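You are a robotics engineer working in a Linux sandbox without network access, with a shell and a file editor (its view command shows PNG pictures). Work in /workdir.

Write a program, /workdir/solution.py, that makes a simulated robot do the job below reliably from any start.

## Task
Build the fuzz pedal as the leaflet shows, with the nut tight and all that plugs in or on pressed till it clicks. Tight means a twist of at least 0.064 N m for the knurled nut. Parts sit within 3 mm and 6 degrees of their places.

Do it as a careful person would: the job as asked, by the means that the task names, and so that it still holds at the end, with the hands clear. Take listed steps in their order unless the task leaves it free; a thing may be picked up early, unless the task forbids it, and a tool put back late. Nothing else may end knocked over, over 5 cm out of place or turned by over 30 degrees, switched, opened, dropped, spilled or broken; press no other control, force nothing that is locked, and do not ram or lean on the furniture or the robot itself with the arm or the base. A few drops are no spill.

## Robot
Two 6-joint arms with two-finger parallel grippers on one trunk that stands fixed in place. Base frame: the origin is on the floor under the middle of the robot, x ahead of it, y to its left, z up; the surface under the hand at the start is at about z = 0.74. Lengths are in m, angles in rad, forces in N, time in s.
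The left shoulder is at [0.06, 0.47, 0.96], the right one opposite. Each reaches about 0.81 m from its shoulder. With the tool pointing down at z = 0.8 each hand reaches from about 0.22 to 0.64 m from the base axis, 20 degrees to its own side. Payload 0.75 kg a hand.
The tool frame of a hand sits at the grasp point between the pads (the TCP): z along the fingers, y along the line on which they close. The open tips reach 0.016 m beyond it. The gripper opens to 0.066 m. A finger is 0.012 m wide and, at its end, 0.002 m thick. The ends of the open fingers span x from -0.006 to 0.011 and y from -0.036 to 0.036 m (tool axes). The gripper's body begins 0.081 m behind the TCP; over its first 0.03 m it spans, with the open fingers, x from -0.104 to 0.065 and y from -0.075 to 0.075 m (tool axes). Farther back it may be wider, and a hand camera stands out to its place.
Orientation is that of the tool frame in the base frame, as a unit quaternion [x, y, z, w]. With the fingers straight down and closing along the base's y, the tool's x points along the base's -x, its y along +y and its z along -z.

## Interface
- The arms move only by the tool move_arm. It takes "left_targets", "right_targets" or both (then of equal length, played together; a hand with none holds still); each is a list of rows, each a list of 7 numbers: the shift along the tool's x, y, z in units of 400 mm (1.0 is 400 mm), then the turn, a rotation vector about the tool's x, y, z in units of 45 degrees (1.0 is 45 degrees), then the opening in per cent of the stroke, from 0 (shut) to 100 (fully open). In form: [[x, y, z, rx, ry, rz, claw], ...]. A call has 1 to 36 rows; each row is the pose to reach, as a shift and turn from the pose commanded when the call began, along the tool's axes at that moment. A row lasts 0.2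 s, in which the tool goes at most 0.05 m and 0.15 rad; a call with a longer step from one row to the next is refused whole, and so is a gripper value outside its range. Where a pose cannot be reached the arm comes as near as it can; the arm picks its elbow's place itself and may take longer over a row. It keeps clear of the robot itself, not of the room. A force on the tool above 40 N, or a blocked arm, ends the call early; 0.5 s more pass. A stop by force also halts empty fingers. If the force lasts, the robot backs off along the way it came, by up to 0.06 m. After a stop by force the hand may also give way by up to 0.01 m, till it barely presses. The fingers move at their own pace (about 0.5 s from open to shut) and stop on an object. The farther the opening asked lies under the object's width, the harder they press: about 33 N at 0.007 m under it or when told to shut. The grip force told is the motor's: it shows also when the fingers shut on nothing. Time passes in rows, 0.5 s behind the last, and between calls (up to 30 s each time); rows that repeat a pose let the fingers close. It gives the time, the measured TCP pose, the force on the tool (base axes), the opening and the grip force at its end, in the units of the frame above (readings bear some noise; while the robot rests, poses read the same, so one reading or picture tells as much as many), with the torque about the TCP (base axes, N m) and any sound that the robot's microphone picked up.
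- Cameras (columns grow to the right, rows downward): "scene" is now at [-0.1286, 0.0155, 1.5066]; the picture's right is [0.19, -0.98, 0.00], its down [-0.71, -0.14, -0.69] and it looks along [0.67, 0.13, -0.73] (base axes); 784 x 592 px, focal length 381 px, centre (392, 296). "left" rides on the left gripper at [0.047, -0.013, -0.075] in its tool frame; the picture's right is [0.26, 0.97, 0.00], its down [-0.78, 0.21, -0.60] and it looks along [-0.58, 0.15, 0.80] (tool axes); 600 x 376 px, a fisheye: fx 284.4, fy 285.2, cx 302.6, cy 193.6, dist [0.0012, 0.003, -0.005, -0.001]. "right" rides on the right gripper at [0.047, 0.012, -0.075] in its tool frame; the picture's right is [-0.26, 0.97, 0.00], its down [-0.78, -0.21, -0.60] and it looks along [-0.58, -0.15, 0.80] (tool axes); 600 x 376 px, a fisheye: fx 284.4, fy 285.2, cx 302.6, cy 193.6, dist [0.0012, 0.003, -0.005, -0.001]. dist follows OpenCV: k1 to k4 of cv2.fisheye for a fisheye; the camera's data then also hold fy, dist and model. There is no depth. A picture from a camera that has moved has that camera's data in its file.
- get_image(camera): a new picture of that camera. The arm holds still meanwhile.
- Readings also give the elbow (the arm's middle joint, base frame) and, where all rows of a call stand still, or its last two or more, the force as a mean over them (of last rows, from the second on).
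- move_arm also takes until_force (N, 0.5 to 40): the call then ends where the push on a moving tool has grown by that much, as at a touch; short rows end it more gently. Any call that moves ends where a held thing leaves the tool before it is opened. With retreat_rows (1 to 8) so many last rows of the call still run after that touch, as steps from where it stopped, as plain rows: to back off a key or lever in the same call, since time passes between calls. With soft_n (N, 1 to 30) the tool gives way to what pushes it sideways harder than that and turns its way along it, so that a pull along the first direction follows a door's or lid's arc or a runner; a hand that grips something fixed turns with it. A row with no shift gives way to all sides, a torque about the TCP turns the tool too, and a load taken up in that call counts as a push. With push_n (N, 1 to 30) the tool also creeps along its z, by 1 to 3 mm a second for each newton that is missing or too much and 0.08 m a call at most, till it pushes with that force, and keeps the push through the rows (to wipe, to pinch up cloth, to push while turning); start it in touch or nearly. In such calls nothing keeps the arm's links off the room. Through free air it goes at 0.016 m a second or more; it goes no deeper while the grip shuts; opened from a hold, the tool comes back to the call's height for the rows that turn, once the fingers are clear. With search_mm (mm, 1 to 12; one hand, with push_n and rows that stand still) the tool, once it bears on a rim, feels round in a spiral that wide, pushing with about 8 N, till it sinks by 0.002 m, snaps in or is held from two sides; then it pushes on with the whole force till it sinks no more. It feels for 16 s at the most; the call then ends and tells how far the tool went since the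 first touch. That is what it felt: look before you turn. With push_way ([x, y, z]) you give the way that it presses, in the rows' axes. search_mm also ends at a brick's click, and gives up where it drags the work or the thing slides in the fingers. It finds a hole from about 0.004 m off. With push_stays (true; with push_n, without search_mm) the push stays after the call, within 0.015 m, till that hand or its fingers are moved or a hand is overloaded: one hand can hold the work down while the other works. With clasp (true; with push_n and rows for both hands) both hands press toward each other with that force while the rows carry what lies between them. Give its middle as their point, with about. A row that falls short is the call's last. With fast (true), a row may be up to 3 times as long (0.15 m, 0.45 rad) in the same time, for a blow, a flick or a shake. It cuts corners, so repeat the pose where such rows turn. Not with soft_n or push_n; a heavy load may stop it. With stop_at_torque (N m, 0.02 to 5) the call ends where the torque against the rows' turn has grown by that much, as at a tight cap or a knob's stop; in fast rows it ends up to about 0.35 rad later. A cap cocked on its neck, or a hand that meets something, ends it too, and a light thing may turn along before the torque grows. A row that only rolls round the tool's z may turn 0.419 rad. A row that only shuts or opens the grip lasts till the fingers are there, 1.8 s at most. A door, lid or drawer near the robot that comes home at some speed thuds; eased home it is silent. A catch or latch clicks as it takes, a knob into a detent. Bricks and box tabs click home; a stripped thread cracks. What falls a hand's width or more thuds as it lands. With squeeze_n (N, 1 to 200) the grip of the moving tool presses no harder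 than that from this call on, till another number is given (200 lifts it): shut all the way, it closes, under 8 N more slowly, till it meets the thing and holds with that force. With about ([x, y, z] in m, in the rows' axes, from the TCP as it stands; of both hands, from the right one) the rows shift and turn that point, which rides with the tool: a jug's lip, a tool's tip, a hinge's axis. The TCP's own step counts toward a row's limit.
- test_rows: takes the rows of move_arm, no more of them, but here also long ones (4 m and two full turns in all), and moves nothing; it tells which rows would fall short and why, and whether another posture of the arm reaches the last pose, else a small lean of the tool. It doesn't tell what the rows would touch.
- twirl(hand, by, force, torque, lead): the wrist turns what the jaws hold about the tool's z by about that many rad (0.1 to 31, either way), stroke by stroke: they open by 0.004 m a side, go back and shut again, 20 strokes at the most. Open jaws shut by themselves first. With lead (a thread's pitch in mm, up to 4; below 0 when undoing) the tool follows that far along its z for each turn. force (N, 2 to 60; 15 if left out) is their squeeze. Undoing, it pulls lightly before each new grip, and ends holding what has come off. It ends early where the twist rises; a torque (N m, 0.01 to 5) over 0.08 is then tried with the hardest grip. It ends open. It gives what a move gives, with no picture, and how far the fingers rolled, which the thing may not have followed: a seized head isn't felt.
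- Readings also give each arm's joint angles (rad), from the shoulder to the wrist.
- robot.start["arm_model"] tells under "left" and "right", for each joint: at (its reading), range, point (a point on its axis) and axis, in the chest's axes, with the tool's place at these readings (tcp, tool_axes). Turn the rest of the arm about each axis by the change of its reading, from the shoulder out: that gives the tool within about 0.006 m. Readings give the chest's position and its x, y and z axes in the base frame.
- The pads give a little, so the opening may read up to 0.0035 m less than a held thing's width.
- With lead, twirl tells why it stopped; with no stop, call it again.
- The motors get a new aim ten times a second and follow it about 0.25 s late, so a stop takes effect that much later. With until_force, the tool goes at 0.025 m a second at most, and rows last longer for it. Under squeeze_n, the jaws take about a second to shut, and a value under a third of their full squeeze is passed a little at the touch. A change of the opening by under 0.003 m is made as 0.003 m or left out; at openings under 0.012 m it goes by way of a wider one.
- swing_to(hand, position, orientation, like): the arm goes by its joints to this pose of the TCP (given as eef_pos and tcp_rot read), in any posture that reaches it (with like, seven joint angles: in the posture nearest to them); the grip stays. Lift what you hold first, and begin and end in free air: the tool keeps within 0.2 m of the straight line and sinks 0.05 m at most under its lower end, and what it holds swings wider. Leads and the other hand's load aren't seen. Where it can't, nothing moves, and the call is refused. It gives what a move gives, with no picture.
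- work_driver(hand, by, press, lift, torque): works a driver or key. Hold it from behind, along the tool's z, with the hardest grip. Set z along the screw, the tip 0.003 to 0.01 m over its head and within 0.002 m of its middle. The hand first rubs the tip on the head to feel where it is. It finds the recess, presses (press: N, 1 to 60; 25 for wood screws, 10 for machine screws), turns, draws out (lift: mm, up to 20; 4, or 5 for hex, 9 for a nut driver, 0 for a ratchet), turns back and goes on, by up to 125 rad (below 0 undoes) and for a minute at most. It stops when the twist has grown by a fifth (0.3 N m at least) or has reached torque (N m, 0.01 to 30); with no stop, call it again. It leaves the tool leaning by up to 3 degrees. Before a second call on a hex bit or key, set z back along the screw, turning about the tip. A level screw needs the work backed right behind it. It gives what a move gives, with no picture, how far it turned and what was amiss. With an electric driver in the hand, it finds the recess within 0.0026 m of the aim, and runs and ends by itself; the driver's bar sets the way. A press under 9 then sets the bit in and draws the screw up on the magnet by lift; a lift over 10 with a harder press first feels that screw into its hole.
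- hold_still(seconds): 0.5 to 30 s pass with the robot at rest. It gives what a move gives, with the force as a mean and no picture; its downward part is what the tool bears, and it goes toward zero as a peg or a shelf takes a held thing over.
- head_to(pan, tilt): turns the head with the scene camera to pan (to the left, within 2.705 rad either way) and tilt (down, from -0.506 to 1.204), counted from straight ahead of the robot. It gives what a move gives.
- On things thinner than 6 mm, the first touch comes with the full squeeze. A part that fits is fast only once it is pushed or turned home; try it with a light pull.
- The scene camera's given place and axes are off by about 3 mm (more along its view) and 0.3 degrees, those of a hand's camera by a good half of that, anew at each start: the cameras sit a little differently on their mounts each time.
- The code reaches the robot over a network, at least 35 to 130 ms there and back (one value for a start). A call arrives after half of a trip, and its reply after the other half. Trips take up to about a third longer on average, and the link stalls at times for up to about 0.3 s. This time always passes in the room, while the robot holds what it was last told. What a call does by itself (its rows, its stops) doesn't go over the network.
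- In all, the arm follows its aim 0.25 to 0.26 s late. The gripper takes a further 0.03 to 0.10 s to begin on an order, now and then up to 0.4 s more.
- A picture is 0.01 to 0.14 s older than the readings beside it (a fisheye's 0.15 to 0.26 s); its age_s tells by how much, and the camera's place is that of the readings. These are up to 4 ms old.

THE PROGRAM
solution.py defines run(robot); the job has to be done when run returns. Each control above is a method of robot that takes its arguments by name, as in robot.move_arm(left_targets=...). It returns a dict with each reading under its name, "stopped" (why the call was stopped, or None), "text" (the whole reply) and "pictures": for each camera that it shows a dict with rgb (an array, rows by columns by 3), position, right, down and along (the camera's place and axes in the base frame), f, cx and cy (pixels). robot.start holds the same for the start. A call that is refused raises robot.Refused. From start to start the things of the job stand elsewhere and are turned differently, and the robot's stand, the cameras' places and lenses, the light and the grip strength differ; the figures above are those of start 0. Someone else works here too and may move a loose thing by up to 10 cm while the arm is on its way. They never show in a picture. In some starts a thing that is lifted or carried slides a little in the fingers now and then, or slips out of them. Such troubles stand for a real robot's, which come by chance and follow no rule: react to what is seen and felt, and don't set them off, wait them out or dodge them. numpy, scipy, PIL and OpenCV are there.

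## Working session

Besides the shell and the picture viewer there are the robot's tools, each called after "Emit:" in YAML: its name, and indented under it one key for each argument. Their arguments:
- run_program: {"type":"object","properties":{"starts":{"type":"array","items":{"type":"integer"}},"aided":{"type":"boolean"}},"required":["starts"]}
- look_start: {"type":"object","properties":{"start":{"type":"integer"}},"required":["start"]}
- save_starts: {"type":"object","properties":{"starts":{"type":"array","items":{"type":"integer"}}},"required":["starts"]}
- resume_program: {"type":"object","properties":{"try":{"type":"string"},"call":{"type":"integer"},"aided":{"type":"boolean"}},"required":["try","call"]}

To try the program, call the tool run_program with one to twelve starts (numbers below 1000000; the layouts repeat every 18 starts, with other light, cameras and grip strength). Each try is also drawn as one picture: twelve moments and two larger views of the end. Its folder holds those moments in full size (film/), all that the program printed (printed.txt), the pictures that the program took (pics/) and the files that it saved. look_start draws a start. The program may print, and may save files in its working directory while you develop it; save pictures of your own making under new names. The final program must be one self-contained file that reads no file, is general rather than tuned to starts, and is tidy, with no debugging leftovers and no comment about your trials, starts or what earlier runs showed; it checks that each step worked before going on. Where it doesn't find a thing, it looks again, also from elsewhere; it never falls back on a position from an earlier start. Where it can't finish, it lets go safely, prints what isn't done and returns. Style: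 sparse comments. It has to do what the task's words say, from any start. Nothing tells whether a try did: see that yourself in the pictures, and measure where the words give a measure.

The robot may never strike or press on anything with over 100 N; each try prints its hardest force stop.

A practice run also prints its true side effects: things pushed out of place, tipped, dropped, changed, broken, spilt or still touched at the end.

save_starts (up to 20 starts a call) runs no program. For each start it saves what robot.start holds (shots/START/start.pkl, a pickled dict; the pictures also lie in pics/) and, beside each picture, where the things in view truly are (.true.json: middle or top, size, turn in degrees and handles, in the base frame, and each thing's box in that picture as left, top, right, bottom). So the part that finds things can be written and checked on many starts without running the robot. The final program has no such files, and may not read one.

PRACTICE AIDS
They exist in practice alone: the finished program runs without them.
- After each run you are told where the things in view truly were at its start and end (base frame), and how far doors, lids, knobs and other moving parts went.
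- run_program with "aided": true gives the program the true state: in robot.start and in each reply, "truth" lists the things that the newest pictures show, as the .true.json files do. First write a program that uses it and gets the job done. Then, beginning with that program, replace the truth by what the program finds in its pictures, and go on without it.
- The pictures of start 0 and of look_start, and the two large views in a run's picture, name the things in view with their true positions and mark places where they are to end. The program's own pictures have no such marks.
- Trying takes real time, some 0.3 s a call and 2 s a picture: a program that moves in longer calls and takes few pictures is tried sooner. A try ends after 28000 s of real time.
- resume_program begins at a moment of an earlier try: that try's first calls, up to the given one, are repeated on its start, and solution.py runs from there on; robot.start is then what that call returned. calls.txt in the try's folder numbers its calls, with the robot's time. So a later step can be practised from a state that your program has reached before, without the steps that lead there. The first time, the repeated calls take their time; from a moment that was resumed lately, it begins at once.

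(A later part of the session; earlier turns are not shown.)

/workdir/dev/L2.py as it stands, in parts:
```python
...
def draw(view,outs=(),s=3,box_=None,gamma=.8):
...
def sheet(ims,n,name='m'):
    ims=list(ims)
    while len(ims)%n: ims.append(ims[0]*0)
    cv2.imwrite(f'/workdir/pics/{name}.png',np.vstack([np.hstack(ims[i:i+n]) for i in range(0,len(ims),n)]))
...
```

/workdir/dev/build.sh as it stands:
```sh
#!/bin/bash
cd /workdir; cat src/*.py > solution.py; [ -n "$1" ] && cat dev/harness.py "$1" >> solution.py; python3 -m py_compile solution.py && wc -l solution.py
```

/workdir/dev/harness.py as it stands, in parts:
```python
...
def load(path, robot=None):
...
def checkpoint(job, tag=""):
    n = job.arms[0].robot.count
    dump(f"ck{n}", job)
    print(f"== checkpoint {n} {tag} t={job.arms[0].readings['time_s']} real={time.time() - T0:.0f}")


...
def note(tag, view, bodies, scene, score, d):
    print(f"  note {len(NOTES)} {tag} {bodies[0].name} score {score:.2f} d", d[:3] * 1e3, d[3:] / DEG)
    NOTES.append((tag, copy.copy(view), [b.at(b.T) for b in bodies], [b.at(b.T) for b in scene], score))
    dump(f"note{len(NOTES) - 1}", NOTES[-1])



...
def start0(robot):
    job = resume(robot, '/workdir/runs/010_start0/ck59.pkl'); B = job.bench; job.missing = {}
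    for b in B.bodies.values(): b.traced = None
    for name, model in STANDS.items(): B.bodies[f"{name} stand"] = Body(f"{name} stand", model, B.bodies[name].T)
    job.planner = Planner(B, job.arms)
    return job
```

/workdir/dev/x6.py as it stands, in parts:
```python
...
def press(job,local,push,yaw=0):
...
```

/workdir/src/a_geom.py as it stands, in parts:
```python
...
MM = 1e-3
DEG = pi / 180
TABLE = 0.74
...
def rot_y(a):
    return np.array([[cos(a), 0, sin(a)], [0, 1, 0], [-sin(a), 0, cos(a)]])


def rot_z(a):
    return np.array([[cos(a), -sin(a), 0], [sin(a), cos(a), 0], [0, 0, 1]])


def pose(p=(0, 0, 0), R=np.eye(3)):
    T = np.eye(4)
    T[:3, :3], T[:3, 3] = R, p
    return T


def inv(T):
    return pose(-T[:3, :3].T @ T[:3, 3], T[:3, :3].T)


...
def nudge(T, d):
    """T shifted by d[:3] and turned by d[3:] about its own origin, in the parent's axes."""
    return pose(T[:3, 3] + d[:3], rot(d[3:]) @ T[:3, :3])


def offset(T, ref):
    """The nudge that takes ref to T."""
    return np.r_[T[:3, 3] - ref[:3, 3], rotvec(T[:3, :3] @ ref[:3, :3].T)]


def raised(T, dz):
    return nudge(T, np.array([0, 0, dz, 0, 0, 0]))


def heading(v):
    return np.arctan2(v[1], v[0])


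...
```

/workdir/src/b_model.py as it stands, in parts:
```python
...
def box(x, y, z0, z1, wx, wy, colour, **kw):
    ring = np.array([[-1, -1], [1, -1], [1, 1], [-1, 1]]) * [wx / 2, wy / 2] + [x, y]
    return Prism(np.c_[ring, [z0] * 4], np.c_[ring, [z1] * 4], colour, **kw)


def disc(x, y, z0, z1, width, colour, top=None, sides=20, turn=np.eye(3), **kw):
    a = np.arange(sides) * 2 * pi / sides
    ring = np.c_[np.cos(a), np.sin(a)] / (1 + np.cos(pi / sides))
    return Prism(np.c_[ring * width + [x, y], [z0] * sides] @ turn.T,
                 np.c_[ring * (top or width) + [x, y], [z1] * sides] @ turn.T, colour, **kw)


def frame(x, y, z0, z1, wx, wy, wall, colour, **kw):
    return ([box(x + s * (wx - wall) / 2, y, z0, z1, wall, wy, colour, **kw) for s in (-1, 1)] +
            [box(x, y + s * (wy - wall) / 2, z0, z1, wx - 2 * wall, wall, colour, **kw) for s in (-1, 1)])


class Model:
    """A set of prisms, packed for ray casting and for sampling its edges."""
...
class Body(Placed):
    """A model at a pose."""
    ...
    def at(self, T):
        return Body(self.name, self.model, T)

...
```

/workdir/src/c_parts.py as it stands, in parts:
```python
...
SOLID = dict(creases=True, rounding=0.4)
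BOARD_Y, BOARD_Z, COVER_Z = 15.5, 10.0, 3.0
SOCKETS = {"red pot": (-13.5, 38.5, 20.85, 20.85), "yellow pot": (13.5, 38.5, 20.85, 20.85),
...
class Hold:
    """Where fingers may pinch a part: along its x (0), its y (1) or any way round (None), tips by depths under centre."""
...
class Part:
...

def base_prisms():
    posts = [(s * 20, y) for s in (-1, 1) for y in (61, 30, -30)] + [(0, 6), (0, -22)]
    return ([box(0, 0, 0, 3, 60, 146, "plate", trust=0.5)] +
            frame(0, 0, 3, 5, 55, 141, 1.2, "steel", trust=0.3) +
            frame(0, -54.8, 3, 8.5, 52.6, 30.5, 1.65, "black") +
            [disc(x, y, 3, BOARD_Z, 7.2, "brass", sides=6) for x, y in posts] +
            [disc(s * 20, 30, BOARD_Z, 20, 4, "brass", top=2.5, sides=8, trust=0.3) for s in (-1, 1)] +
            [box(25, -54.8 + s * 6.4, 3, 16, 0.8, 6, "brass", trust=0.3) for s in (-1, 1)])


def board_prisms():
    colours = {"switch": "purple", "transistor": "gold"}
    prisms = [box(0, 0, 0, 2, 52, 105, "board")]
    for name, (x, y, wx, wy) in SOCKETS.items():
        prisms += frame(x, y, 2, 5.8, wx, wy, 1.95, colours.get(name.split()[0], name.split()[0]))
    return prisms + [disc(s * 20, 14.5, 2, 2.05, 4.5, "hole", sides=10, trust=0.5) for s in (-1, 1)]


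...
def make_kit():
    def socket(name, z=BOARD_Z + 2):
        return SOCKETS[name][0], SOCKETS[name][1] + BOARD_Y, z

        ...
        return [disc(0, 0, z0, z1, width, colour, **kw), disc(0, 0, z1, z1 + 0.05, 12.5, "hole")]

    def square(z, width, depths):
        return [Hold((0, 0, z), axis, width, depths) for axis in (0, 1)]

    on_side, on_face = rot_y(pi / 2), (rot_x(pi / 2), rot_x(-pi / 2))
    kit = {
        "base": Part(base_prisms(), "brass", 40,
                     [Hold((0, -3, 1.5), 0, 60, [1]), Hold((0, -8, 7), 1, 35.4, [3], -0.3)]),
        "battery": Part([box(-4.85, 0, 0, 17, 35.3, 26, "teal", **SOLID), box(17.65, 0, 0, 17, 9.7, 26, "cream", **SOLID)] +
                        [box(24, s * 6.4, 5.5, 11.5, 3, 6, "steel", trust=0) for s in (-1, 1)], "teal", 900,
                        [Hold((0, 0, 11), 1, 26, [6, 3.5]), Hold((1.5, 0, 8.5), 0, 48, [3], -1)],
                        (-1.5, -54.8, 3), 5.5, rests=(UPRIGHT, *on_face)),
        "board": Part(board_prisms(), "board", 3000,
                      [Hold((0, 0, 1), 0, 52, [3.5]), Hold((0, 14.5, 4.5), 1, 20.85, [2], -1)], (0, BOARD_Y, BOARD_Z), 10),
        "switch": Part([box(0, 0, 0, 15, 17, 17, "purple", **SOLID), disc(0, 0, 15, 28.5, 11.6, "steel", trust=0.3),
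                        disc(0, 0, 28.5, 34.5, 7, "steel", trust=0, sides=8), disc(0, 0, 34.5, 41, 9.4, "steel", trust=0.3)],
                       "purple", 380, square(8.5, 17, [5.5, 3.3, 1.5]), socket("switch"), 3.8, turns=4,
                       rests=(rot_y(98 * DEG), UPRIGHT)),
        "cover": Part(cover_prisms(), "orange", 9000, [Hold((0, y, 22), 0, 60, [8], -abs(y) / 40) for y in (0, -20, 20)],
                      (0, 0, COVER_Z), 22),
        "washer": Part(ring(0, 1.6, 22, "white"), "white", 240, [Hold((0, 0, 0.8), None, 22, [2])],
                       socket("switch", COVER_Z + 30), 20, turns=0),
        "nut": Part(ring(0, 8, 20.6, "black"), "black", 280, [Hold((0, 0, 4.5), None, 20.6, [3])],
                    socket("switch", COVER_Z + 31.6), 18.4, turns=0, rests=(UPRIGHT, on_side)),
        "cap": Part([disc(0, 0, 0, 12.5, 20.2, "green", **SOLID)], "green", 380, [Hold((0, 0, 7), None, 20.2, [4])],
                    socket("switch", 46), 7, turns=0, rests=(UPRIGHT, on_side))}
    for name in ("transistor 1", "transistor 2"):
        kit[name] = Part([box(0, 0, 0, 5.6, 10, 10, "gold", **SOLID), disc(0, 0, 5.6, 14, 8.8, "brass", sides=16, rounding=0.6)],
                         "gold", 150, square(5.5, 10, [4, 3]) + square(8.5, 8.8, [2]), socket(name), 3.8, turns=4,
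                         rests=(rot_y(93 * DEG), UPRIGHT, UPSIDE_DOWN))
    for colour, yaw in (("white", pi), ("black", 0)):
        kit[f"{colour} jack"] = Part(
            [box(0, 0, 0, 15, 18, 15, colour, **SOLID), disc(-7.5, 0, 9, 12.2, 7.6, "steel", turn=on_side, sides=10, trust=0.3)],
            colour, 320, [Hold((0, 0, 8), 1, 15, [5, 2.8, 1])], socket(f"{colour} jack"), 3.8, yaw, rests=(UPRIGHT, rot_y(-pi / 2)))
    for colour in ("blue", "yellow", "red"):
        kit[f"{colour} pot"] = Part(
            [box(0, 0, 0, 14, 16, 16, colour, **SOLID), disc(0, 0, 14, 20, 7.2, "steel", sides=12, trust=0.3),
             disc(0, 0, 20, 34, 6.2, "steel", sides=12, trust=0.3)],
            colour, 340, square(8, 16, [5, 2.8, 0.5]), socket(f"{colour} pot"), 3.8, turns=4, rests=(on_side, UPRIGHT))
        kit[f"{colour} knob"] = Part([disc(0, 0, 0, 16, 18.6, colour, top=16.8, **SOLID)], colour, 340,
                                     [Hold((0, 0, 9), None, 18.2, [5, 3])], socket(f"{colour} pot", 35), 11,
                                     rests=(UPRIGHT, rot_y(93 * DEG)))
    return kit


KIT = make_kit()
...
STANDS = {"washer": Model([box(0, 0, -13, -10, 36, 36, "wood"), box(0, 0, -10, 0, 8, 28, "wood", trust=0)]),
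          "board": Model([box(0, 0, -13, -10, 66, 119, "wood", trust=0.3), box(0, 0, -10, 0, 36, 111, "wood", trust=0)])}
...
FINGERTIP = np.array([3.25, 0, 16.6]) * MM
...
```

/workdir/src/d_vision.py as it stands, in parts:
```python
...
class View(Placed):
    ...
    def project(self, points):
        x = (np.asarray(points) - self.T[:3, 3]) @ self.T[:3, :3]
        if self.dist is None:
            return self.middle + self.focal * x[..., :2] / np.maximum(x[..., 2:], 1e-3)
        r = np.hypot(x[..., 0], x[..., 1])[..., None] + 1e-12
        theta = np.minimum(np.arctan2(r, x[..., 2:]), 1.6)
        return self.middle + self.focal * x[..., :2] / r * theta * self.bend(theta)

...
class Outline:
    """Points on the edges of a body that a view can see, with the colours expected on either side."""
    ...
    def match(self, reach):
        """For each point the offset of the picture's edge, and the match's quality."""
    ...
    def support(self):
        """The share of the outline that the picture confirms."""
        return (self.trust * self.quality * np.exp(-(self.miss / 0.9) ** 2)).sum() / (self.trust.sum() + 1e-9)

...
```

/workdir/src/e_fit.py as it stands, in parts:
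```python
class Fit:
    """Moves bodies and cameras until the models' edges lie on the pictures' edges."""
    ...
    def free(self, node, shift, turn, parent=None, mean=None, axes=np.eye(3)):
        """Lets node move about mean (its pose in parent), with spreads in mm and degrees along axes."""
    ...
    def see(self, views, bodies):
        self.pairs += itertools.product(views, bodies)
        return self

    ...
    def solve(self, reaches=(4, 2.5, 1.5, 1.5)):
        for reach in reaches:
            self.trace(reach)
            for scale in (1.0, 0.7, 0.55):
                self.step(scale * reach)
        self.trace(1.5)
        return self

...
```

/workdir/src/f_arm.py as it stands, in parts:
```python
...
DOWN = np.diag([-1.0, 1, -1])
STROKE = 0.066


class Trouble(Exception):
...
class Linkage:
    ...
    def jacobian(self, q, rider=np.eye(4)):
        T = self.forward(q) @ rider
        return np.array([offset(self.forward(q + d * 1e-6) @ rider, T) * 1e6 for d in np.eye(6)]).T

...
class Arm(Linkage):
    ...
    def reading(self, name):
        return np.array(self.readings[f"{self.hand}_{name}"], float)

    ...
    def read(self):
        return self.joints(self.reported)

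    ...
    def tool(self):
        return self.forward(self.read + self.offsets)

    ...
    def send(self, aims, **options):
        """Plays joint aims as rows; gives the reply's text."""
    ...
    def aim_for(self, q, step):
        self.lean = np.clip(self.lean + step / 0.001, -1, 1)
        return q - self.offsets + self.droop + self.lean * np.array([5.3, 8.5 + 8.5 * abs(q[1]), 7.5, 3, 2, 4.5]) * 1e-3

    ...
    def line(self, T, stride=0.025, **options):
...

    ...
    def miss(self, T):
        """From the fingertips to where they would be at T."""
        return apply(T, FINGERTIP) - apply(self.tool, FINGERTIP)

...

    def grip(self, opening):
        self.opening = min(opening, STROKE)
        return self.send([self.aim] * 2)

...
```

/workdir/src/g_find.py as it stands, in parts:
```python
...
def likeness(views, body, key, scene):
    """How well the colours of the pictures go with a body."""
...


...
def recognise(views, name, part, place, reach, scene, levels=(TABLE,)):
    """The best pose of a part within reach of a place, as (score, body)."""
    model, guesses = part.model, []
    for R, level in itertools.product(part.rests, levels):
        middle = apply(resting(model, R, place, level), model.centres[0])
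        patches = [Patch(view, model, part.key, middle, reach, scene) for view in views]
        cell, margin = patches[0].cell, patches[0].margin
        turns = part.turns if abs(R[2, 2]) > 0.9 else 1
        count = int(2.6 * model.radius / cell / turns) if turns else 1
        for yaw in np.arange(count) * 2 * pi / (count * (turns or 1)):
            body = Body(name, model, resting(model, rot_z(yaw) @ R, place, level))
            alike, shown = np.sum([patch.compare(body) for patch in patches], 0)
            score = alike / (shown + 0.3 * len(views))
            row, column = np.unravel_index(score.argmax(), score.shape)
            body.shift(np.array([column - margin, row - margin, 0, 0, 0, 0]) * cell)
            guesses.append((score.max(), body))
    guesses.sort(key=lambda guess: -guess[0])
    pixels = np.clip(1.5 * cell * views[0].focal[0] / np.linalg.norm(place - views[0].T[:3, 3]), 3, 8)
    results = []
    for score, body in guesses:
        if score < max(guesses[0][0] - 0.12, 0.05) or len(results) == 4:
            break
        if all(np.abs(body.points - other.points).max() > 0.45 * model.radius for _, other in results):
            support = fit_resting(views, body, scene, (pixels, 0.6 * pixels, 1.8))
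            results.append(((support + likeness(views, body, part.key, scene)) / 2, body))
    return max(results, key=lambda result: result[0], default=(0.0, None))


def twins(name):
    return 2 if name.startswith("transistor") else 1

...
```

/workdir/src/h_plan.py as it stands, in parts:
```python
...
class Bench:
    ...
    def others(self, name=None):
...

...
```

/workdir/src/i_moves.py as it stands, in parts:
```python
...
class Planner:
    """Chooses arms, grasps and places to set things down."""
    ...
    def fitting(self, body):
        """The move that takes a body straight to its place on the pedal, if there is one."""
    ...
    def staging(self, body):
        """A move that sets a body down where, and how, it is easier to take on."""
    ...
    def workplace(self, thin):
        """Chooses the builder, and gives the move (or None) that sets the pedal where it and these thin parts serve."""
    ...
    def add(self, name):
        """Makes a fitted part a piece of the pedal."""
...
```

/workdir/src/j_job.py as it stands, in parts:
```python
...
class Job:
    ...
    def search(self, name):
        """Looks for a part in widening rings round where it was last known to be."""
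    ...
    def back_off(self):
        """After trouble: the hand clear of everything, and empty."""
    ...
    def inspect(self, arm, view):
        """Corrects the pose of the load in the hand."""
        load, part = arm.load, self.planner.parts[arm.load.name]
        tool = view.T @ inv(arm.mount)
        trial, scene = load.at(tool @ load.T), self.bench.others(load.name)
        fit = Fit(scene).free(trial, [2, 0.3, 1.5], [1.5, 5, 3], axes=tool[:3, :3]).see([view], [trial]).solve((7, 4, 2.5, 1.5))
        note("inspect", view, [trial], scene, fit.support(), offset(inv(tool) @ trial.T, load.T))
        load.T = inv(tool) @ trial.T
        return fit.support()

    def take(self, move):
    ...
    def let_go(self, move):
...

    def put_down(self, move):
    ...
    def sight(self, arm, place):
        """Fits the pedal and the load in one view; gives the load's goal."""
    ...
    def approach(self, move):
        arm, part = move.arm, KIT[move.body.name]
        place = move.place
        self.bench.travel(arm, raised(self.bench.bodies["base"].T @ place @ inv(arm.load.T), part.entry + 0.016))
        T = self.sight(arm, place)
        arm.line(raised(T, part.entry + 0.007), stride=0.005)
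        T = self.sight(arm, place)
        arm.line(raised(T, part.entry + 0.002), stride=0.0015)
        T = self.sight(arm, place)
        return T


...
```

View /workdir/pics/m.png

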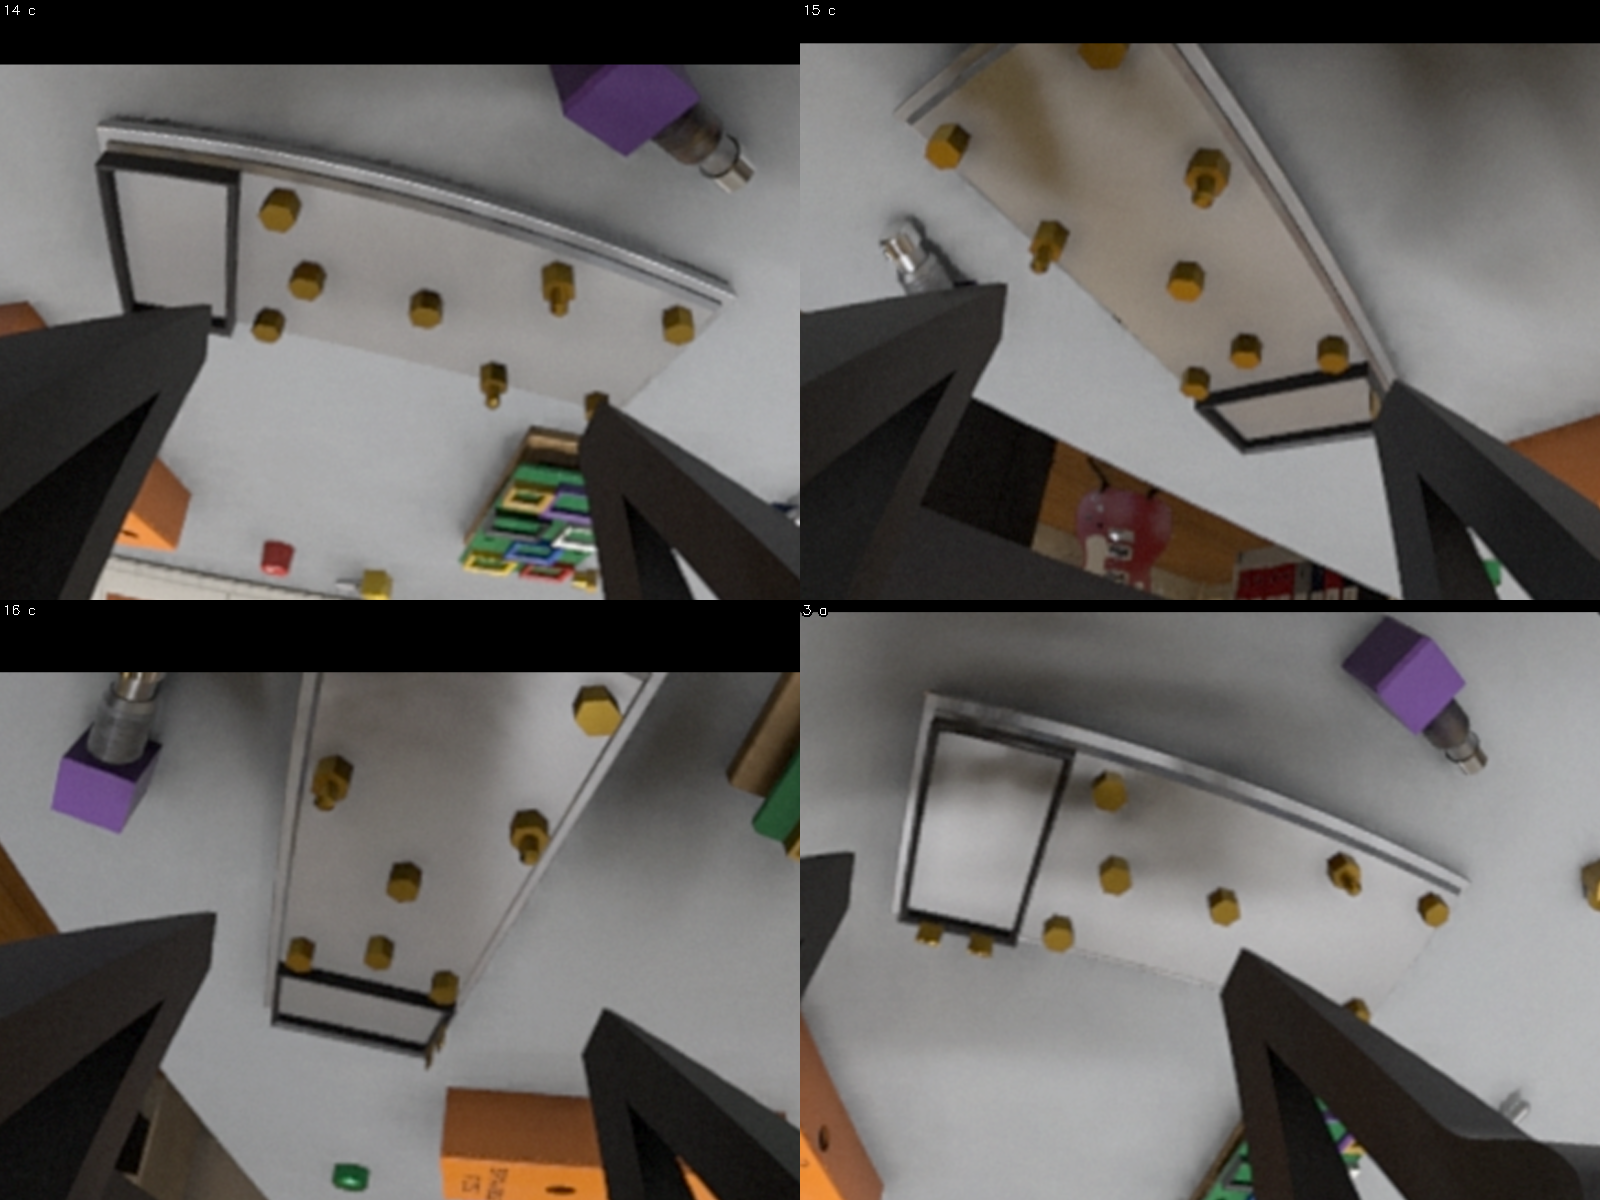

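```bash
cd /workdir; export OMP_NUM_THREADS=1; cat > dev/h3.py <<'E'
exec(open('/workdir/dev/L2.py').read()); exec(open('/workdir/dev/harness.py').read())
N=[load(f'/workdir/runs/017_start0/note{k}.pkl') for k in range(3,18)]
V=[n[1] for n in N[:-1]]; T=N[-1][2][0].T.copy(); T[2,3]=TABLE+.0008; T[:3,:3]=rot_z(heading(T[:3,0]))
p=dict(z0=2,z1=4,wx=54.6,wy=140.6,hz=13,hx=52.6,hy=30.5,hc=-54.8,hx0=0,wall=1.65,pz=14,pw=7.2,y1=61,y2=30,y3=-30,y4=6,y5=-22,px=20,pin=3.6,pinz=18,cx=25,cz=20,cy=6.4,cw=6,rot=0)
def make(p):
    g=lambda k:p[k]
    posts = [(s * g('px'), y) for s in (-1, 1) for y in (g('y1'), g('y2'), g('y3'))] + [(0, g('y4')), (0, g('y5'))]
    return Model([box(0,0,g('z0'),g('z1'),60,146,'plate',trust=.5,creases=True),box(0,0,g('z1'),8,g('wx'),g('wy'),'steel',trust=.5,creases=True)]+
      frame(g('hx0'),g('hc'),8,g('hz'),g('hx'),g('hy'),g('wall'),'black')+
      [disc(x,y,8,g('pz'),g('pw'),'brass',sides=6).moved(pose(np.array([x,y,0])*MM)@pose(R=rot_z(g('rot')))@pose(-np.array([x,y,0])*MM)) for x,y in posts]+
      [disc(s*g('px'),g('y2'),g('pz'),g('pinz'),g('pin'),'brass',sides=8) for s in (-1,1)]+[disc(s*g('px'),g('y2'),g('pinz'),20,g('pin'),'brass',top=1.5,sides=8) for s in (-1,1)]+
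      [box(g('cx'),g('hc')+s*g('cy'),8,g('cz'),.8,g('cw'),'brass') for s in (-1,1)])
b=Body('base',make(p),T)
def refit(r=(4,2.5,1.5)):
    b.model=make(p); f=Fit().see(V,[b])
    for v in V: f.free(v,2,.3)
    return f.solve(r)
def score():
    b.model=make(p); s=0
    for v in V:
        o=Outline(v,b,[b])
        if len(o.uv)>5: o.match(1.5); s+=(o.trust*(o.quality*np.exp(-(o.miss/.7)**2)-.25)).sum()
    return s
print(refit((6,4,2.5,1.5)).support())
s0=score(); p['rot']=pi/6; s1=score(); print(s0,s1)
if s1<s0: p['rot']=0
for it,st in enumerate((.8,.5,.3,.2)):
    refit(); best=score()
    for k in p:
        if k=='rot': continue
        for d in (st,-st):
            moved=False
            while True:
                p[k]+=d; s=score()
                if s>best: best=s; moved=True
                else: p[k]-=d; break
            if moved: break
    print(round(best),{k:round(v,1) for k,v in p.items()},flush=True)
f=refit(); print(f.support())
sheet([draw(V[i],f.outlines,2.2,(V[i].project(b.centre),800,600)) for i in (11,12,13,0)],2)
E
python3 dev/h3.py
```

```text
0.5928885115439672
2049.2616086798303 2380.41919445964
2878 {'z0': 4.4, 'z1': 4.8, 'wx': 53.8, 'wy': 140.6, 'hz': 12.2, 'hx': 52.6, 'hy': 30.5, 'hc': -54.8, 'hx0': 0.0, 'wall': 1.7, 'pz': 14.0, 'pw': 7.2, 'y1': 61.0, 'y2': 30.0, 'y3': -30.0, 'y4': 6.0, 'y5': -22.0, 'px': 20.0, 'pin': 4.4, 'pinz': 18.8, 'cx': 25.0, 'cz': 20.0, 'cy': 6.4, 'cw': 6.0, 'rot': 0.5}
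3198 {'z0': 4.9, 'z1': 4.8, 'wx': 53.8, 'wy': 140.1, 'hz': 12.2, 'hx': 52.6, 'hy': 30.5, 'hc': -54.8, 'hx0': 0.0, 'wall': 1.7, 'pz': 14.0, 'pw': 7.2, 'y1': 61.0, 'y2': 30.0, 'y3': -30.0, 'y4': 6.0, 'y5': -22.0, 'px': 20.0, 'pin': 3.9, 'pinz': 19.3, 'cx': 25.0, 'cz': 20.0, 'cy': 6.4, 'cw': 6.0, 'rot': 0.5}
3260 {'z0': 4.9, 'z1': 4.8, 'wx': 53.8, 'wy': 140.4, 'hz': 12.2, 'hx': 52.6, 'hy': 30.5, 'hc': -54.8, 'hx0': 0.0, 'wall': 1.7, 'pz': 14.0, 'pw': 7.2, 'y1': 61.0, 'y2': 30.0, 'y3': -30.3, 'y4': 6.0, 'y5': -22.0, 'px': 20.0, 'pin': 3.9, 'pinz': 19.3, 'cx': 25.0, 'cz': 20.0, 'cy': 6.4, 'cw': 5.7, 'rot': 0.5}
3329 {'z0': 4.7, 'z1': 4.8, 'wx': 53.8, 'wy': 140.4, 'hz': 12.4, 'hx': 52.6, 'hy': 30.5, 'hc': -54.8, 'hx0': 0.0, 'wall': 1.7, 'pz': 14.2, 'pw': 7.2, 'y1': 61.2, 'y2': 30.0, 'y3': -30.3, 'y4': 6.0, 'y5': -22.2, 'px': 20.0, 'pin': 3.9, 'pinz': 19.1, 'cx': 25.2, 'cz': 20.0, 'cy': 6.4, 'cw': 5.7, 'rot': 0.5}
0.7390966598892607
```

View /workdir/pics/m.png

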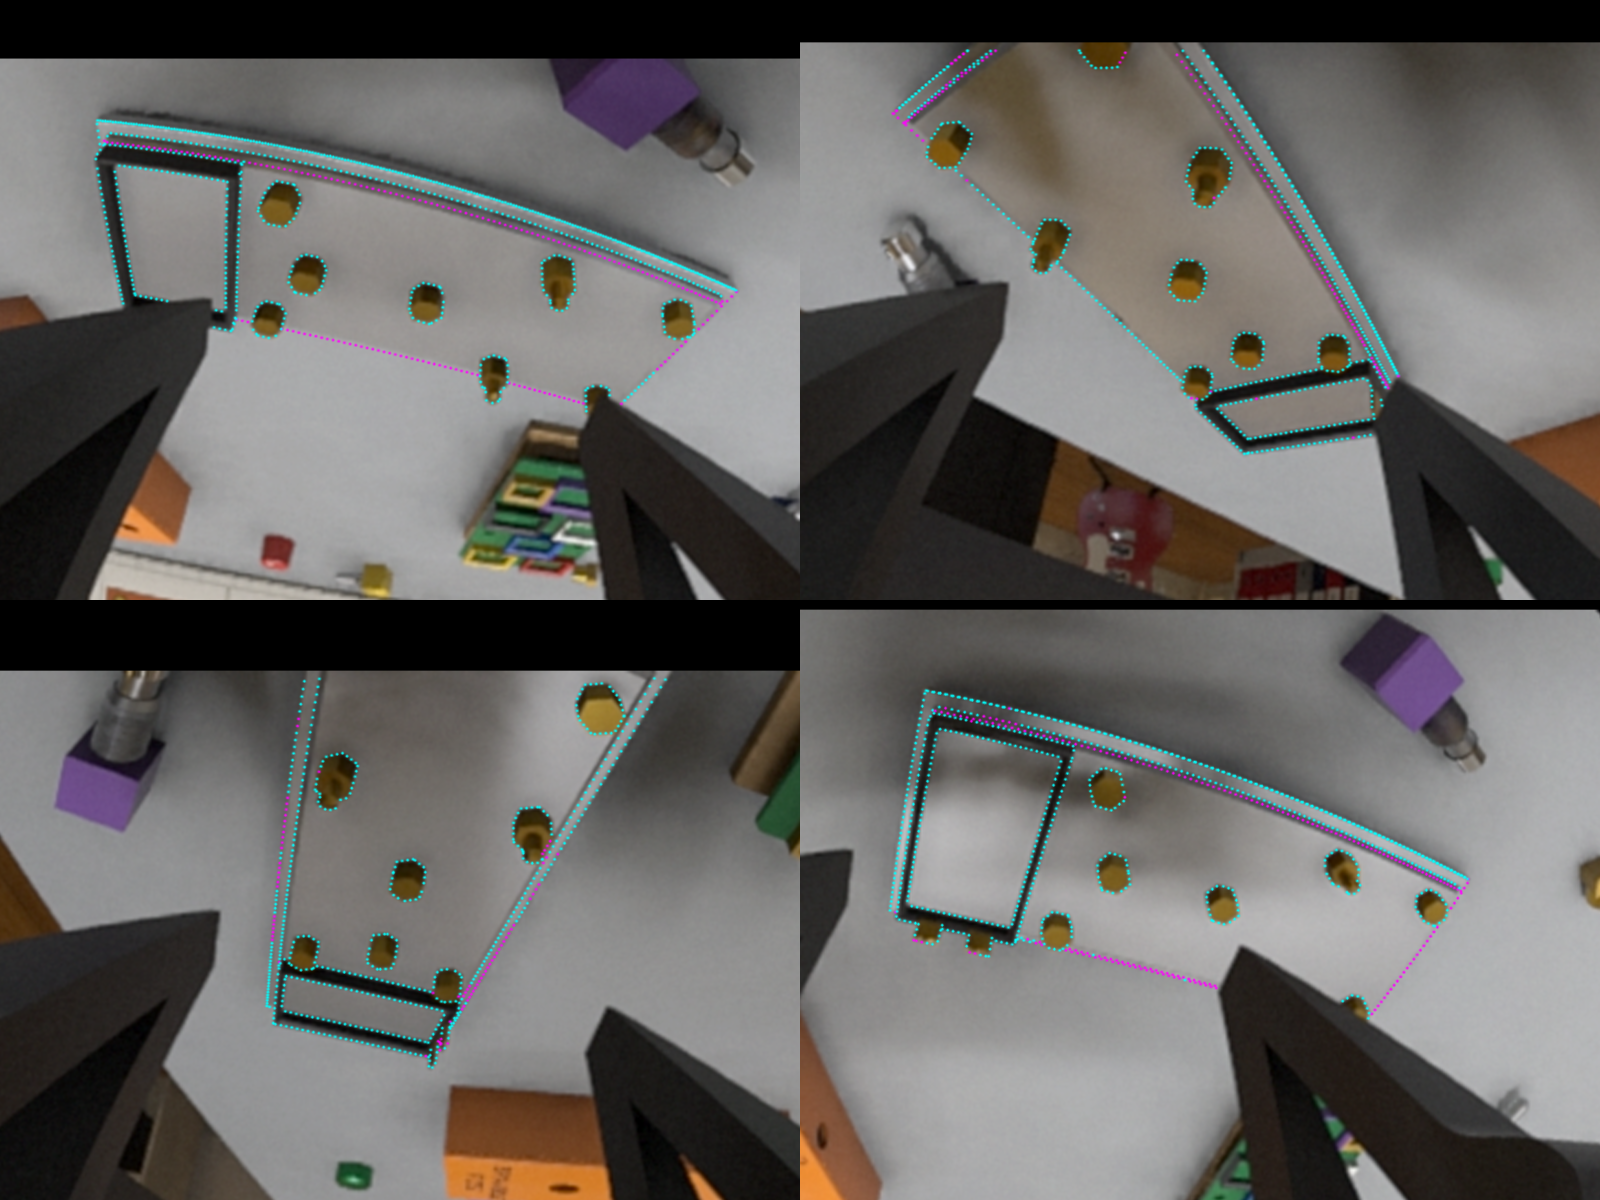

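```bash
cd /workdir; export OMP_NUM_THREADS=1; python3 - <<'E'
s=open('src/c_parts.py').read()
s=s.replace("BOARD_Y, BOARD_Z, COVER_Z = 15.5, 10.0, 3.0","BOARD_Y, BOARD_Z, COVER_Z = 15.5, 14.0, 5.0")
a=s.index("def base_prisms"); b=s.index("def board_prisms")
s=s[:a]+'''def base_prisms():
    posts = [(s * 20, y) for s in (-1, 1) for y in (61.1, 30, -30.2)] + [(0, 6), (0, -22)]
    return ([box(0, 0, 0, 4.7, 60, 146, "plate", trust=0), box(0, 0, 4.7, COVER_Z, 60, 146, "steel", trust=0.4),
             box(0, 0, COVER_Z, 8, 53.8, 140.2, "plate", trust=0.3)] +
            frame(0, -54.8, 8, 12.4, 52.6, 30.5, 1.7, "black") +
            [disc(y, -x, 8, BOARD_Z, 7.2, "brass", sides=6, turn=rot_z(pi / 2)) for x, y in posts] +
            [disc(s * 20, 30, BOARD_Z, 19.6, 3.9, "brass", top=3.4, sides=8) for s in (-1, 1)] +
            [box(25.1, -54.8 + s * 6.4, 8, 20, 0.8, 5.8, "brass", trust=0.5) for s in (-1, 1)])


'''+s[b:]
s=s.replace("[Hold((0, -3, 1.5), 0, 60, [1]), Hold((0, -8, 7), 1, 35.4, [3], -0.3)]","[Hold((0, -3, 3.5), 0, 60, [2.5]), Hold((0, -8, 11), 1, 35.8, [2], -0.3)]")
s=s.replace("(-1.5, -54.8, 3), 5.5,","(-1.5, -54.8, 8), 4.4,")
s=s.replace("(0, BOARD_Y, BOARD_Z), 10)","(0, BOARD_Y, BOARD_Z), 6)")
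s=s.replace('socket("switch", COVER_Z + 30), 20,','socket("switch", COVER_Z + 30), 22,').replace('socket("switch", COVER_Z + 31.6), 18.4,','socket("switch", COVER_Z + 31.6), 20.4,')
s=s.replace('socket("switch", 46), 7,','socket("switch", 48), 9,').replace('socket(f"{colour} pot", 35), 11,','socket(f"{colour} pot", 38), 12,')
open('src/c_parts.py','w').write(s)
s=open('src/f_arm.py').read()
s=s.replace("STROKE = 0.066\n","STROKE = 0.066\nSTIFFNESS = np.array([43, 265, 227, 10, 90, 10])\n")
s=s.replace('''    def grip(self, opening):''','''    def press(self, force, rest=2):
        """Aims the joints so that the fingertips push straight down from where they are."""
        q = self.read + self.offsets
        give = -force * self.jacobian(q, pose(FINGERTIP))[2] / STIFFNESS
        self.lean = np.zeros(6)
        aim = self.aim_for(q, give * [0, 1, 1, 0, 0, 0]) + give
        return self.send([(self.aim + aim) / 2] + [aim] * rest)

    def grip(self, opening):''')
open('src/f_arm.py','w').write(s)
s=open('src/j_job.py').read()
s=s.replace('''        fit = Fit(scene).free(trial, [2, 0.3, 1.5], [1.5, 5, 3], axes=tool[:3, :3]).see([view], [trial]).solve((7, 4, 2.5, 1.5))
        note("inspect", view, [trial], scene, fit.support(), offset(inv(tool) @ trial.T, load.T))
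        load.T = inv(tool) @ trial.T
        return fit.support()
''','''        results = []
        for slide, turn in [(0, 0)] + list(itertools.product((0, 3, -3, 6, -6, 9, -9), (0, 12, -12)))[1:]:
            trial = load.at(tool @ pose(FINGERTIP + [slide * MM, 0, 0], rot_y(turn * DEG)) @ pose(-FINGERTIP) @ load.T)
            fit = Fit(scene).free(trial, [2, 0.3, 1.5], [1.5, 5, 3], axes=tool[:3, :3]).see([view], [trial]).solve((6, 4, 2.5, 1.5))
            results.append(((fit.support() + likeness([view], trial, part.key, scene)) / 2, trial))
            if results[0][0] > 0.42:
                break
        score, trial = max(results, key=lambda result: result[0])
        note(f"inspect {len(results)}", view, [trial], scene, score, offset(inv(tool) @ trial.T, load.T))
        load.T = inv(tool) @ trial.T
        return score
''').replace("        trial, scene = load.at(tool @ load.T), self.bench.others(load.name)\n","        scene = self.bench.others(load.name)\n")
s=s.replace('''        arm.line(raised(T, part.entry + 0.002), stride=0.0015)
        T = self.sight(arm, place)
        return T''','''        return T''')
open('src/j_job.py','w').write(s)
s=open('dev/harness.py').read()
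s=s.replace("    job.planner = Planner(B, job.arms)\n","    job.planner = Planner(B, job.arms); B.bodies['base'].T[2, 3] = TABLE\n")
open('dev/harness.py','w').write(s)
E
cat > dev/x5.py <<'E'
def fetch(job,name):
    P,B=job.planner,job.bench
    for i in range(7):
        try:
            if name in job.missing: job.search(name)
            m=P.fitting(B.bodies[name])
            if m:
                m.place=inv(B.bodies['base'].T)@m.goal
                job.take(m)
                return m,job.approach(m)
            m=P.staging(B.bodies[name]); job.take(m); job.put_down(m)
        except Trouble as e:
            print('TROUBLE',e); job.back_off()
def fit_in(job,name,offs=()):
    m,T=fetch(job,name); arm=m.arm; part=KIT[name]
    for off in list(offs)+[(0,0)]*5:
        G=nudge(T,np.r_[job.bench.bodies['base'].T[:3,:2]@off*MM,0,0,0,0])
        arm.line(raised(G,part.entry+.002),stride=.0015)
        a=arm.miss(T)*1e3
        arm.line(raised(G,-.001),stride=.0012,learn=False)
        b=arm.miss(T)*1e3; f=arm.reading('ft_force')
        arm.press(5)
        c=arm.miss(T)*1e3; R=job.bench.bodies['base'].T[:3,:3]
        print('TRY',off,'above',-a@R,'down',-b@R,f,'press5',-c@R,arm.reading('ft_force'))
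        height=-c[2]
        T=job.sight(arm,m.place)
        if height<part.entry*1e3-1.3 and not any(off): break
        arm.line(raised(arm.tool,part.entry+.007-height*MM),stride=.004,learn=False)
        T=job.sight(arm,m.place)
    for f in (10,15,20,25,30):
        text=arm.press(f)
        print('PRESS',f,-arm.miss(T)*1e3,arm.reading('ft_force'))
        if 'click' in text: break
    arm.press(1)
    job.sight(arm,m.place)
    job.let_go(m); arm.line(raised(arm.tool,.03),learn=False)
    job.planner.add(name)
def run(robot):
    job=start0(robot); P=job.planner
    m=P.workplace(list(STANDS))
    job.take(m); job.put_down(m)
    fit_in(job,'battery'); fit_in(job,'board')
    checkpoint(job)
    fit_in(job,'white jack',[(2,0),(0,1.5),(-1.2,0),(0,-1)])
    checkpoint(job)
E
dev/build.sh dev/x5.py
```

```text
1760 solution.py
```

Emit:
resume_program:
  try: "010_start0"
  call: 59

```text
start 0: the program crashed; ended at 118 s after 9 calls; force stops 0; side effects: none; picture: runs/018_start0/film.png
truly, at the start (base frame, m): pedal base middle [0.441, 0.007, 0.75], turned -79.0 degrees; pedal cover middle [0.431, -0.1, 0.755], turned -86.0 degrees; switch washer middle [0.564, -0.158, 0.754], turned -86.0 degrees; circuit board middle [0.467, 0.1, 0.756], turned -98.0 degrees; pedal battery middle [0.597, 0.282, 0.748], turned -66.0 degrees; transistor middle [0.553, 0.138, 0.745], turned -74.0 degrees; transistor middle [0.325, 0.175, 0.745], turned 33.0 degrees; white jack socket middle [0.444, 0.162, 0.747], turned -116.0 degrees; black jack socket middle [0.609, 0.182, 0.747], turned -76.0 degrees; red potentiometer middle [0.49, 0.297, 0.748], turned 168.0 degrees; yellow potentiometer middle [0.601, 0.013, 0.748], turned -77.0 degrees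; blue potentiometer middle [0.442, 0.202, 0.748], turned 172.0 degrees; foot switch middle [0.288, 0.092, 0.748], turned 58.0 degrees; knurled nut middle [0.436, -0.19, 0.744], turned -104.0 degrees; red knob middle [0.567, -0.034, 0.748], turned 116.0 degrees; yellow knob middle [0.386, -0.247, 0.748], turned 43.0 degrees
truly, at the end (base frame, m): pedal base middle [0.407, 0.004, 0.75], turned -166.0 degrees; pedal cover middle [0.432, -0.103, 0.755], turned -85.0 degrees; switch washer middle [0.564, -0.158, 0.754], turned -86.0 degrees; circuit board middle [0.463, 0.038, 0.75], turned 67.0 degrees; transistor middle [0.325, 0.175, 0.745], turned 33.0 degrees; white jack socket middle [0.444, 0.162, 0.747], turned -116.0 degrees; black jack socket middle [0.609, 0.182, 0.747], turned -76.0 degrees; red potentiometer middle [0.49, 0.297, 0.748], turned 168.0 degrees; yellow potentiometer middle [0.601, 0.013, 0.748], turned -77.0 degrees; blue potentiometer middle [0.442, 0.202, 0.748], turned 172.0 degrees; foot switch middle [0.288, 0.092, 0.748], turned 58.0 degrees; knurled nut middle [0.436, -0.19, 0.744], turned -104.0 degrees; red knob middle [0.567, -0.034, 0.748], turned 116.0 degrees; yellow knob middle [0.386, -0.247, 0.748], turned 43.0 degrees; blue knob middle [0.378, -0.185, 0.748], turned 32.0 degrees; switch topper middle [0.305, -0.199, 0.746], turned 129.0 degrees
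workplace left [0.34 0.05] 75.0 gap 0.020221213980868014 [0.55 0.64] 1
  note 0 locate base score 0.67 d [-1.23 -0.49 -0.41] [-0.12  0.74 -0.05]
take base miss [-0.47 -2.04 -0.61]
gap 0.035 0.0358 33.1 miss [-0.65 -1.4  -0.33]
  note 1 inspect 1 base score 0.63 d [ 0.06 -0.08  0.42] [-0.05  0.15  0.13]
   [68 move_arm] stopped in row 16 (left hand): the held thing left the tool; the commanded pose is now the measured one
Traceback (most recent call last):
  File "solution.py", line 1756, in run
    job.take(m); job.put_down(m)
                 ~~~~~~~~~~~~^^^
  File "solution.py", line 1571, in put_down
    self.bench.travel(arm, raised(T, 0.012))
    ~~~~~~~~~~~~~~~~~^^^^^^^^^^^^^^^^^^^^^^^
  File "solution.py", line 1206, in travel
    arm.follow([q for leg, stride in zip(legs, (0.025, 0.035, 0.025)) for q in arm.paced(leg, stride)])
    ~~~~~~~~~~^^^^^^^^^^^^^^^^^^^^^^^^^^^^^^^^^^^^^^^^^^^^^^^^^^^^^^^^^^^^^^^^^^^^^^^^^^^^^^^^^^^^^^^^^
  File "solution.py", line 826, in follow
    text = self.send(aims + aims[-1:] * rest)
  File "solution.py", line 1701, in logged_send
    text = plain_send(self, aims, **options)
  File "solution.py", line 804, in send
    raise Trouble(reply["stopped"] or "a pose was out of reach")
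<run_path>.Trouble: stopped in row 16 (left hand): the held thing left the tool; the commanded pose is now the measured one
```

```bash
cd /workdir; export OMP_NUM_THREADS=1; cat > dev/film.py <<'E'
import cv2,glob,numpy as np,sys
fs=sorted(glob.glob(f'/workdir/runs/{sys.argv[1]}*/film/*'))
fs=[fs[int(i)] for i in sys.argv[2:]] if sys.argv[2:] else fs
ims=[]
for f in fs:
    im=cv2.imread(f)[140:320,190:430]
    im=cv2.resize(im,(400,300),interpolation=cv2.INTER_CUBIC); cv2.putText(im,f.split('/')[-1],(2,14),0,.45,(0,255,255)); ims.append(im)
while len(ims)%4: ims.append(ims[0]*0)
cv2.imwrite('/workdir/pics/m.png',np.vstack([np.hstack(ims[i:i+4]) for i in range(0,len(ims),4)]))
E
ls runs/018_start0/film; tail -5 runs/018_start0/calls.txt; python3 dev/film.py 018 4 5 6 7 8 9 10 11
```

```text
00_95s.png
01_95s.png
02_103s.png
03_103s.png
04_103s.png
05_109s.png
06_109s.png
07_118s.png
08_118s.png
09_118s.png
10_118s.png
11_118s.png
64 110.5 s move_arm
65 112.1 s move_arm
66 113.3 s move_arm
67 113.3 s get_image
68 117.7 s move_arm
```

View /workdir/pics/m.png

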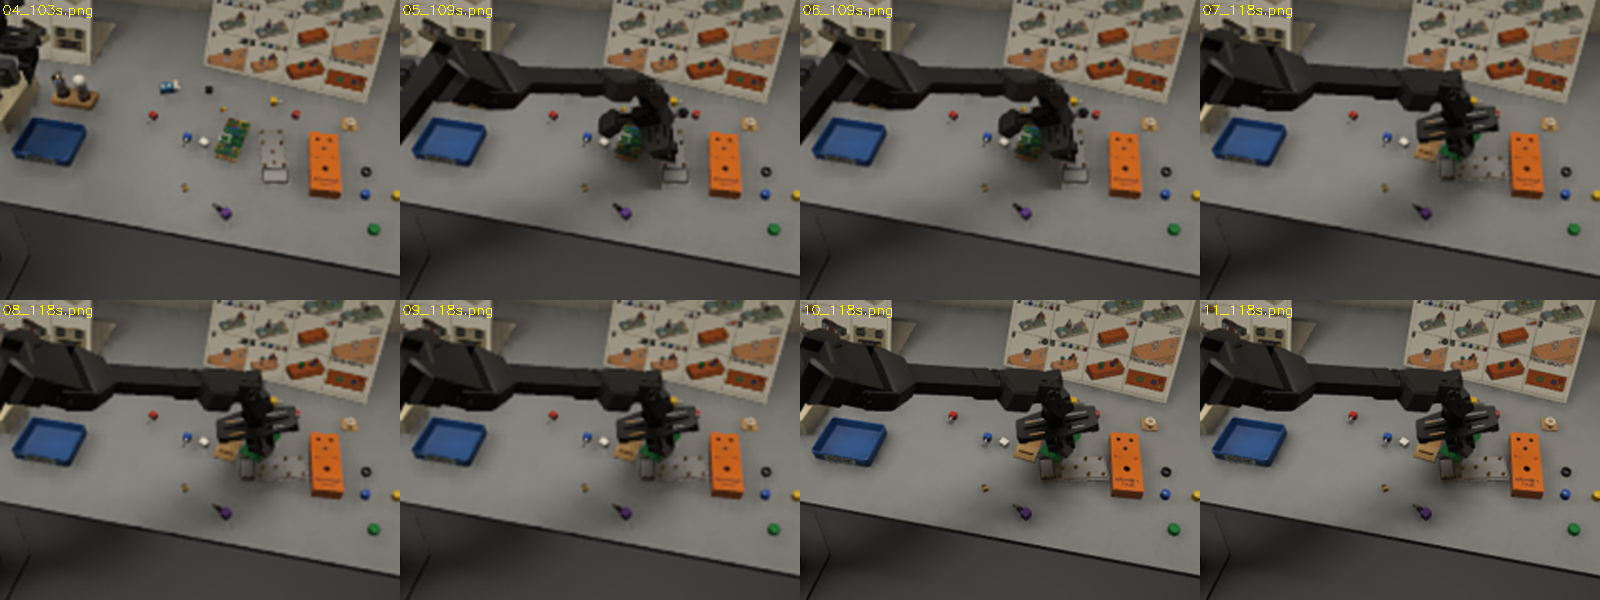

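Emit:
resume_program:
  try: "010_start0"
  call: 59

```text
start 0: the program crashed; ended at 173 s after 39 calls; force stops 0; side effects: fz battery is still touched; fz battery does not stay where it was left; picture: runs/019_start0/film.png
truly, at the start (base frame, m): pedal base middle [0.441, 0.007, 0.75], turned -79.0 degrees; pedal cover middle [0.431, -0.1, 0.755], turned -86.0 degrees; switch washer middle [0.564, -0.158, 0.754], turned -86.0 degrees; circuit board middle [0.467, 0.1, 0.756], turned -98.0 degrees; pedal battery middle [0.597, 0.282, 0.748], turned -66.0 degrees; transistor middle [0.553, 0.138, 0.745], turned -74.0 degrees; transistor middle [0.325, 0.175, 0.745], turned 33.0 degrees; white jack socket middle [0.444, 0.162, 0.747], turned -116.0 degrees; black jack socket middle [0.609, 0.182, 0.747], turned -76.0 degrees; red potentiometer middle [0.49, 0.297, 0.748], turned 168.0 degrees; yellow potentiometer middle [0.601, 0.013, 0.748], turned -77.0 degrees; blue potentiometer middle [0.442, 0.202, 0.748], turned 172.0 degrees; foot switch middle [0.288, 0.092, 0.748], turned 58.0 degrees; knurled nut middle [0.436, -0.19, 0.744], turned -104.0 degrees; red knob middle [0.567, -0.034, 0.748], turned 116.0 degrees; yellow knob middle [0.386, -0.247, 0.748], turned 43.0 degrees
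truly, at the end (base frame, m): pedal base middle [0.34, 0.044, 0.75], turned -15.0 degrees; pedal cover middle [0.431, -0.1, 0.755], turned -86.0 degrees; switch washer middle [0.564, -0.158, 0.754], turned -86.0 degrees; circuit board middle [0.467, 0.1, 0.756], turned -98.0 degrees; pedal battery middle [0.326, -0.01, 0.768], turned -15.0 degrees; transistor middle [0.325, 0.175, 0.745], turned 33.0 degrees; white jack socket middle [0.444, 0.162, 0.747], turned -116.0 degrees; black jack socket middle [0.609, 0.182, 0.747], turned -76.0 degrees; yellow potentiometer middle [0.601, 0.013, 0.748], turned -77.0 degrees; blue potentiometer middle [0.442, 0.202, 0.748], turned 172.0 degrees; foot switch middle [0.288, 0.092, 0.748], turned 58.0 degrees; knurled nut middle [0.436, -0.19, 0.744], turned -104.0 degrees; yellow knob middle [0.386, -0.247, 0.748], turned 43.0 degrees; blue knob middle [0.378, -0.185, 0.748], turned 32.0 degrees; switch topper middle [0.305, -0.199, 0.746], turned 129.0 degrees; red block middle [0.337, -0.485, 0.783], turned -86.0 degrees
] [-0.21  0.52 -0.09]
take base miss [-1.05 -1.23 -0.48]
gap 0.035 0.0358 33.2 miss [-0.34  0.2  -0.41]
  note 1 inspect 1 base score 0.63 d [ 1.01 -0.04  0.69] [-0.37  0.57 -0.05]
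  note 2 inspect 1 base score 0.60 d [-0.01 -0.04 -0.11] [-0.   -0.2   0.01]
put [ 0.29  1.61 -0.37] [-3.3  5.6  2. ]
  note 3 locate battery score 0.35 d [ 0.26 -0.32 -0.32] [-0.47  1.02 -0.28]
take battery miss [ 0.84 -0.28 -0.52]
gap 0.0471 0.048 32.4 miss [ 1.12 -0.66  0.45]
  note 4 inspect 21 battery score 0.36 d [-0.24  0.28  0.69] [-0.24 -0.12 -0.3 ]
  note 5 inspect 21 battery score 0.41 d [-0.12  0.06  0.13] [-0.17  0.33  0.01]
put [-0.64 -0.84  1.53] [-5.3  1.6  1. ]
  note 6 locate battery score 0.39 d [-0.54  1.02 -0.44] [-0.19  0.    0.22]
take battery miss [ 0.05 -0.68  0.59]
gap 0.0248 0.026000000000000002 33.0 miss [ 0.15 -0.68  0.69]
  note 7 inspect 21 battery score 0.33 d [-0.43  0.33  2.06] [-0.58  0.52  0.13]
  note 8 sight battery score 0.65 d [ 0.   -0.06  0.09] [ 0.11  0.15 -0.02]
     pedal 0.74 [-0.61  0.49  0.12 -0.44 -0.1  -0.08] load on pedal [ 1.84  0.76 18.4   0.57 -0.34  0.1 ]
  note 9 sight battery score 0.63 d [0.01 0.05 0.01] [-0.23  0.05 -0.  ]
     pedal 0.77 [-0.   -0.09  0.06  0.08 -0.11  0.04] load on pedal [-0.04 -1.86 11.28 -0.38  0.09 -0.04]
Traceback (most recent call last):
  File "solution.py", line 1757, in run
    fit_in(job,'battery'); fit_in(job,'board')
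    ~~~~~~^^^^^^^^^^^^^^^
  File "solution.py", line 1732, in fit_in
    G=nudge(T,np.r_[job.bench.bodies['base'].T[:3,:2]@off*MM,0,0,0,0])
  File "solution.py", line 63, in nudge
    return pose(T[:3, 3] + d[:3], rot(d[3:]) @ T[:3, :3])
                                  ~~~^^^^^^^
  File "solution.py", line 28, in rot
    return cv2.Rodrigues(np.array(v, float))[0]
           ~~~~~~~~~~~~~^^^^^^^^^^^^^^^^^^^^
cv2.error: OpenCV(4.12.0) /io/opencv/modules/calib3d/src/calibration_base.cpp:131: error: (-2:Unspecified error) in function 'void cv::Rodrigues(cv::InputArray, cv::OutputArray, cv::OutputArray)'
> Input matrix must be 1x3 or 3x1 for a rotation vector, or 3x3 for a rotation matrix:
>     '((srcSz == Size(3, 1) || srcSz == Size(1, 3)) && srccn == 1) || (srcSz == Size(1, 1) && srccn == 3) || (srcSz == Size(3, 3) && srccn == 1)'
> where
>     'srcSz' is [1 x 4]
```

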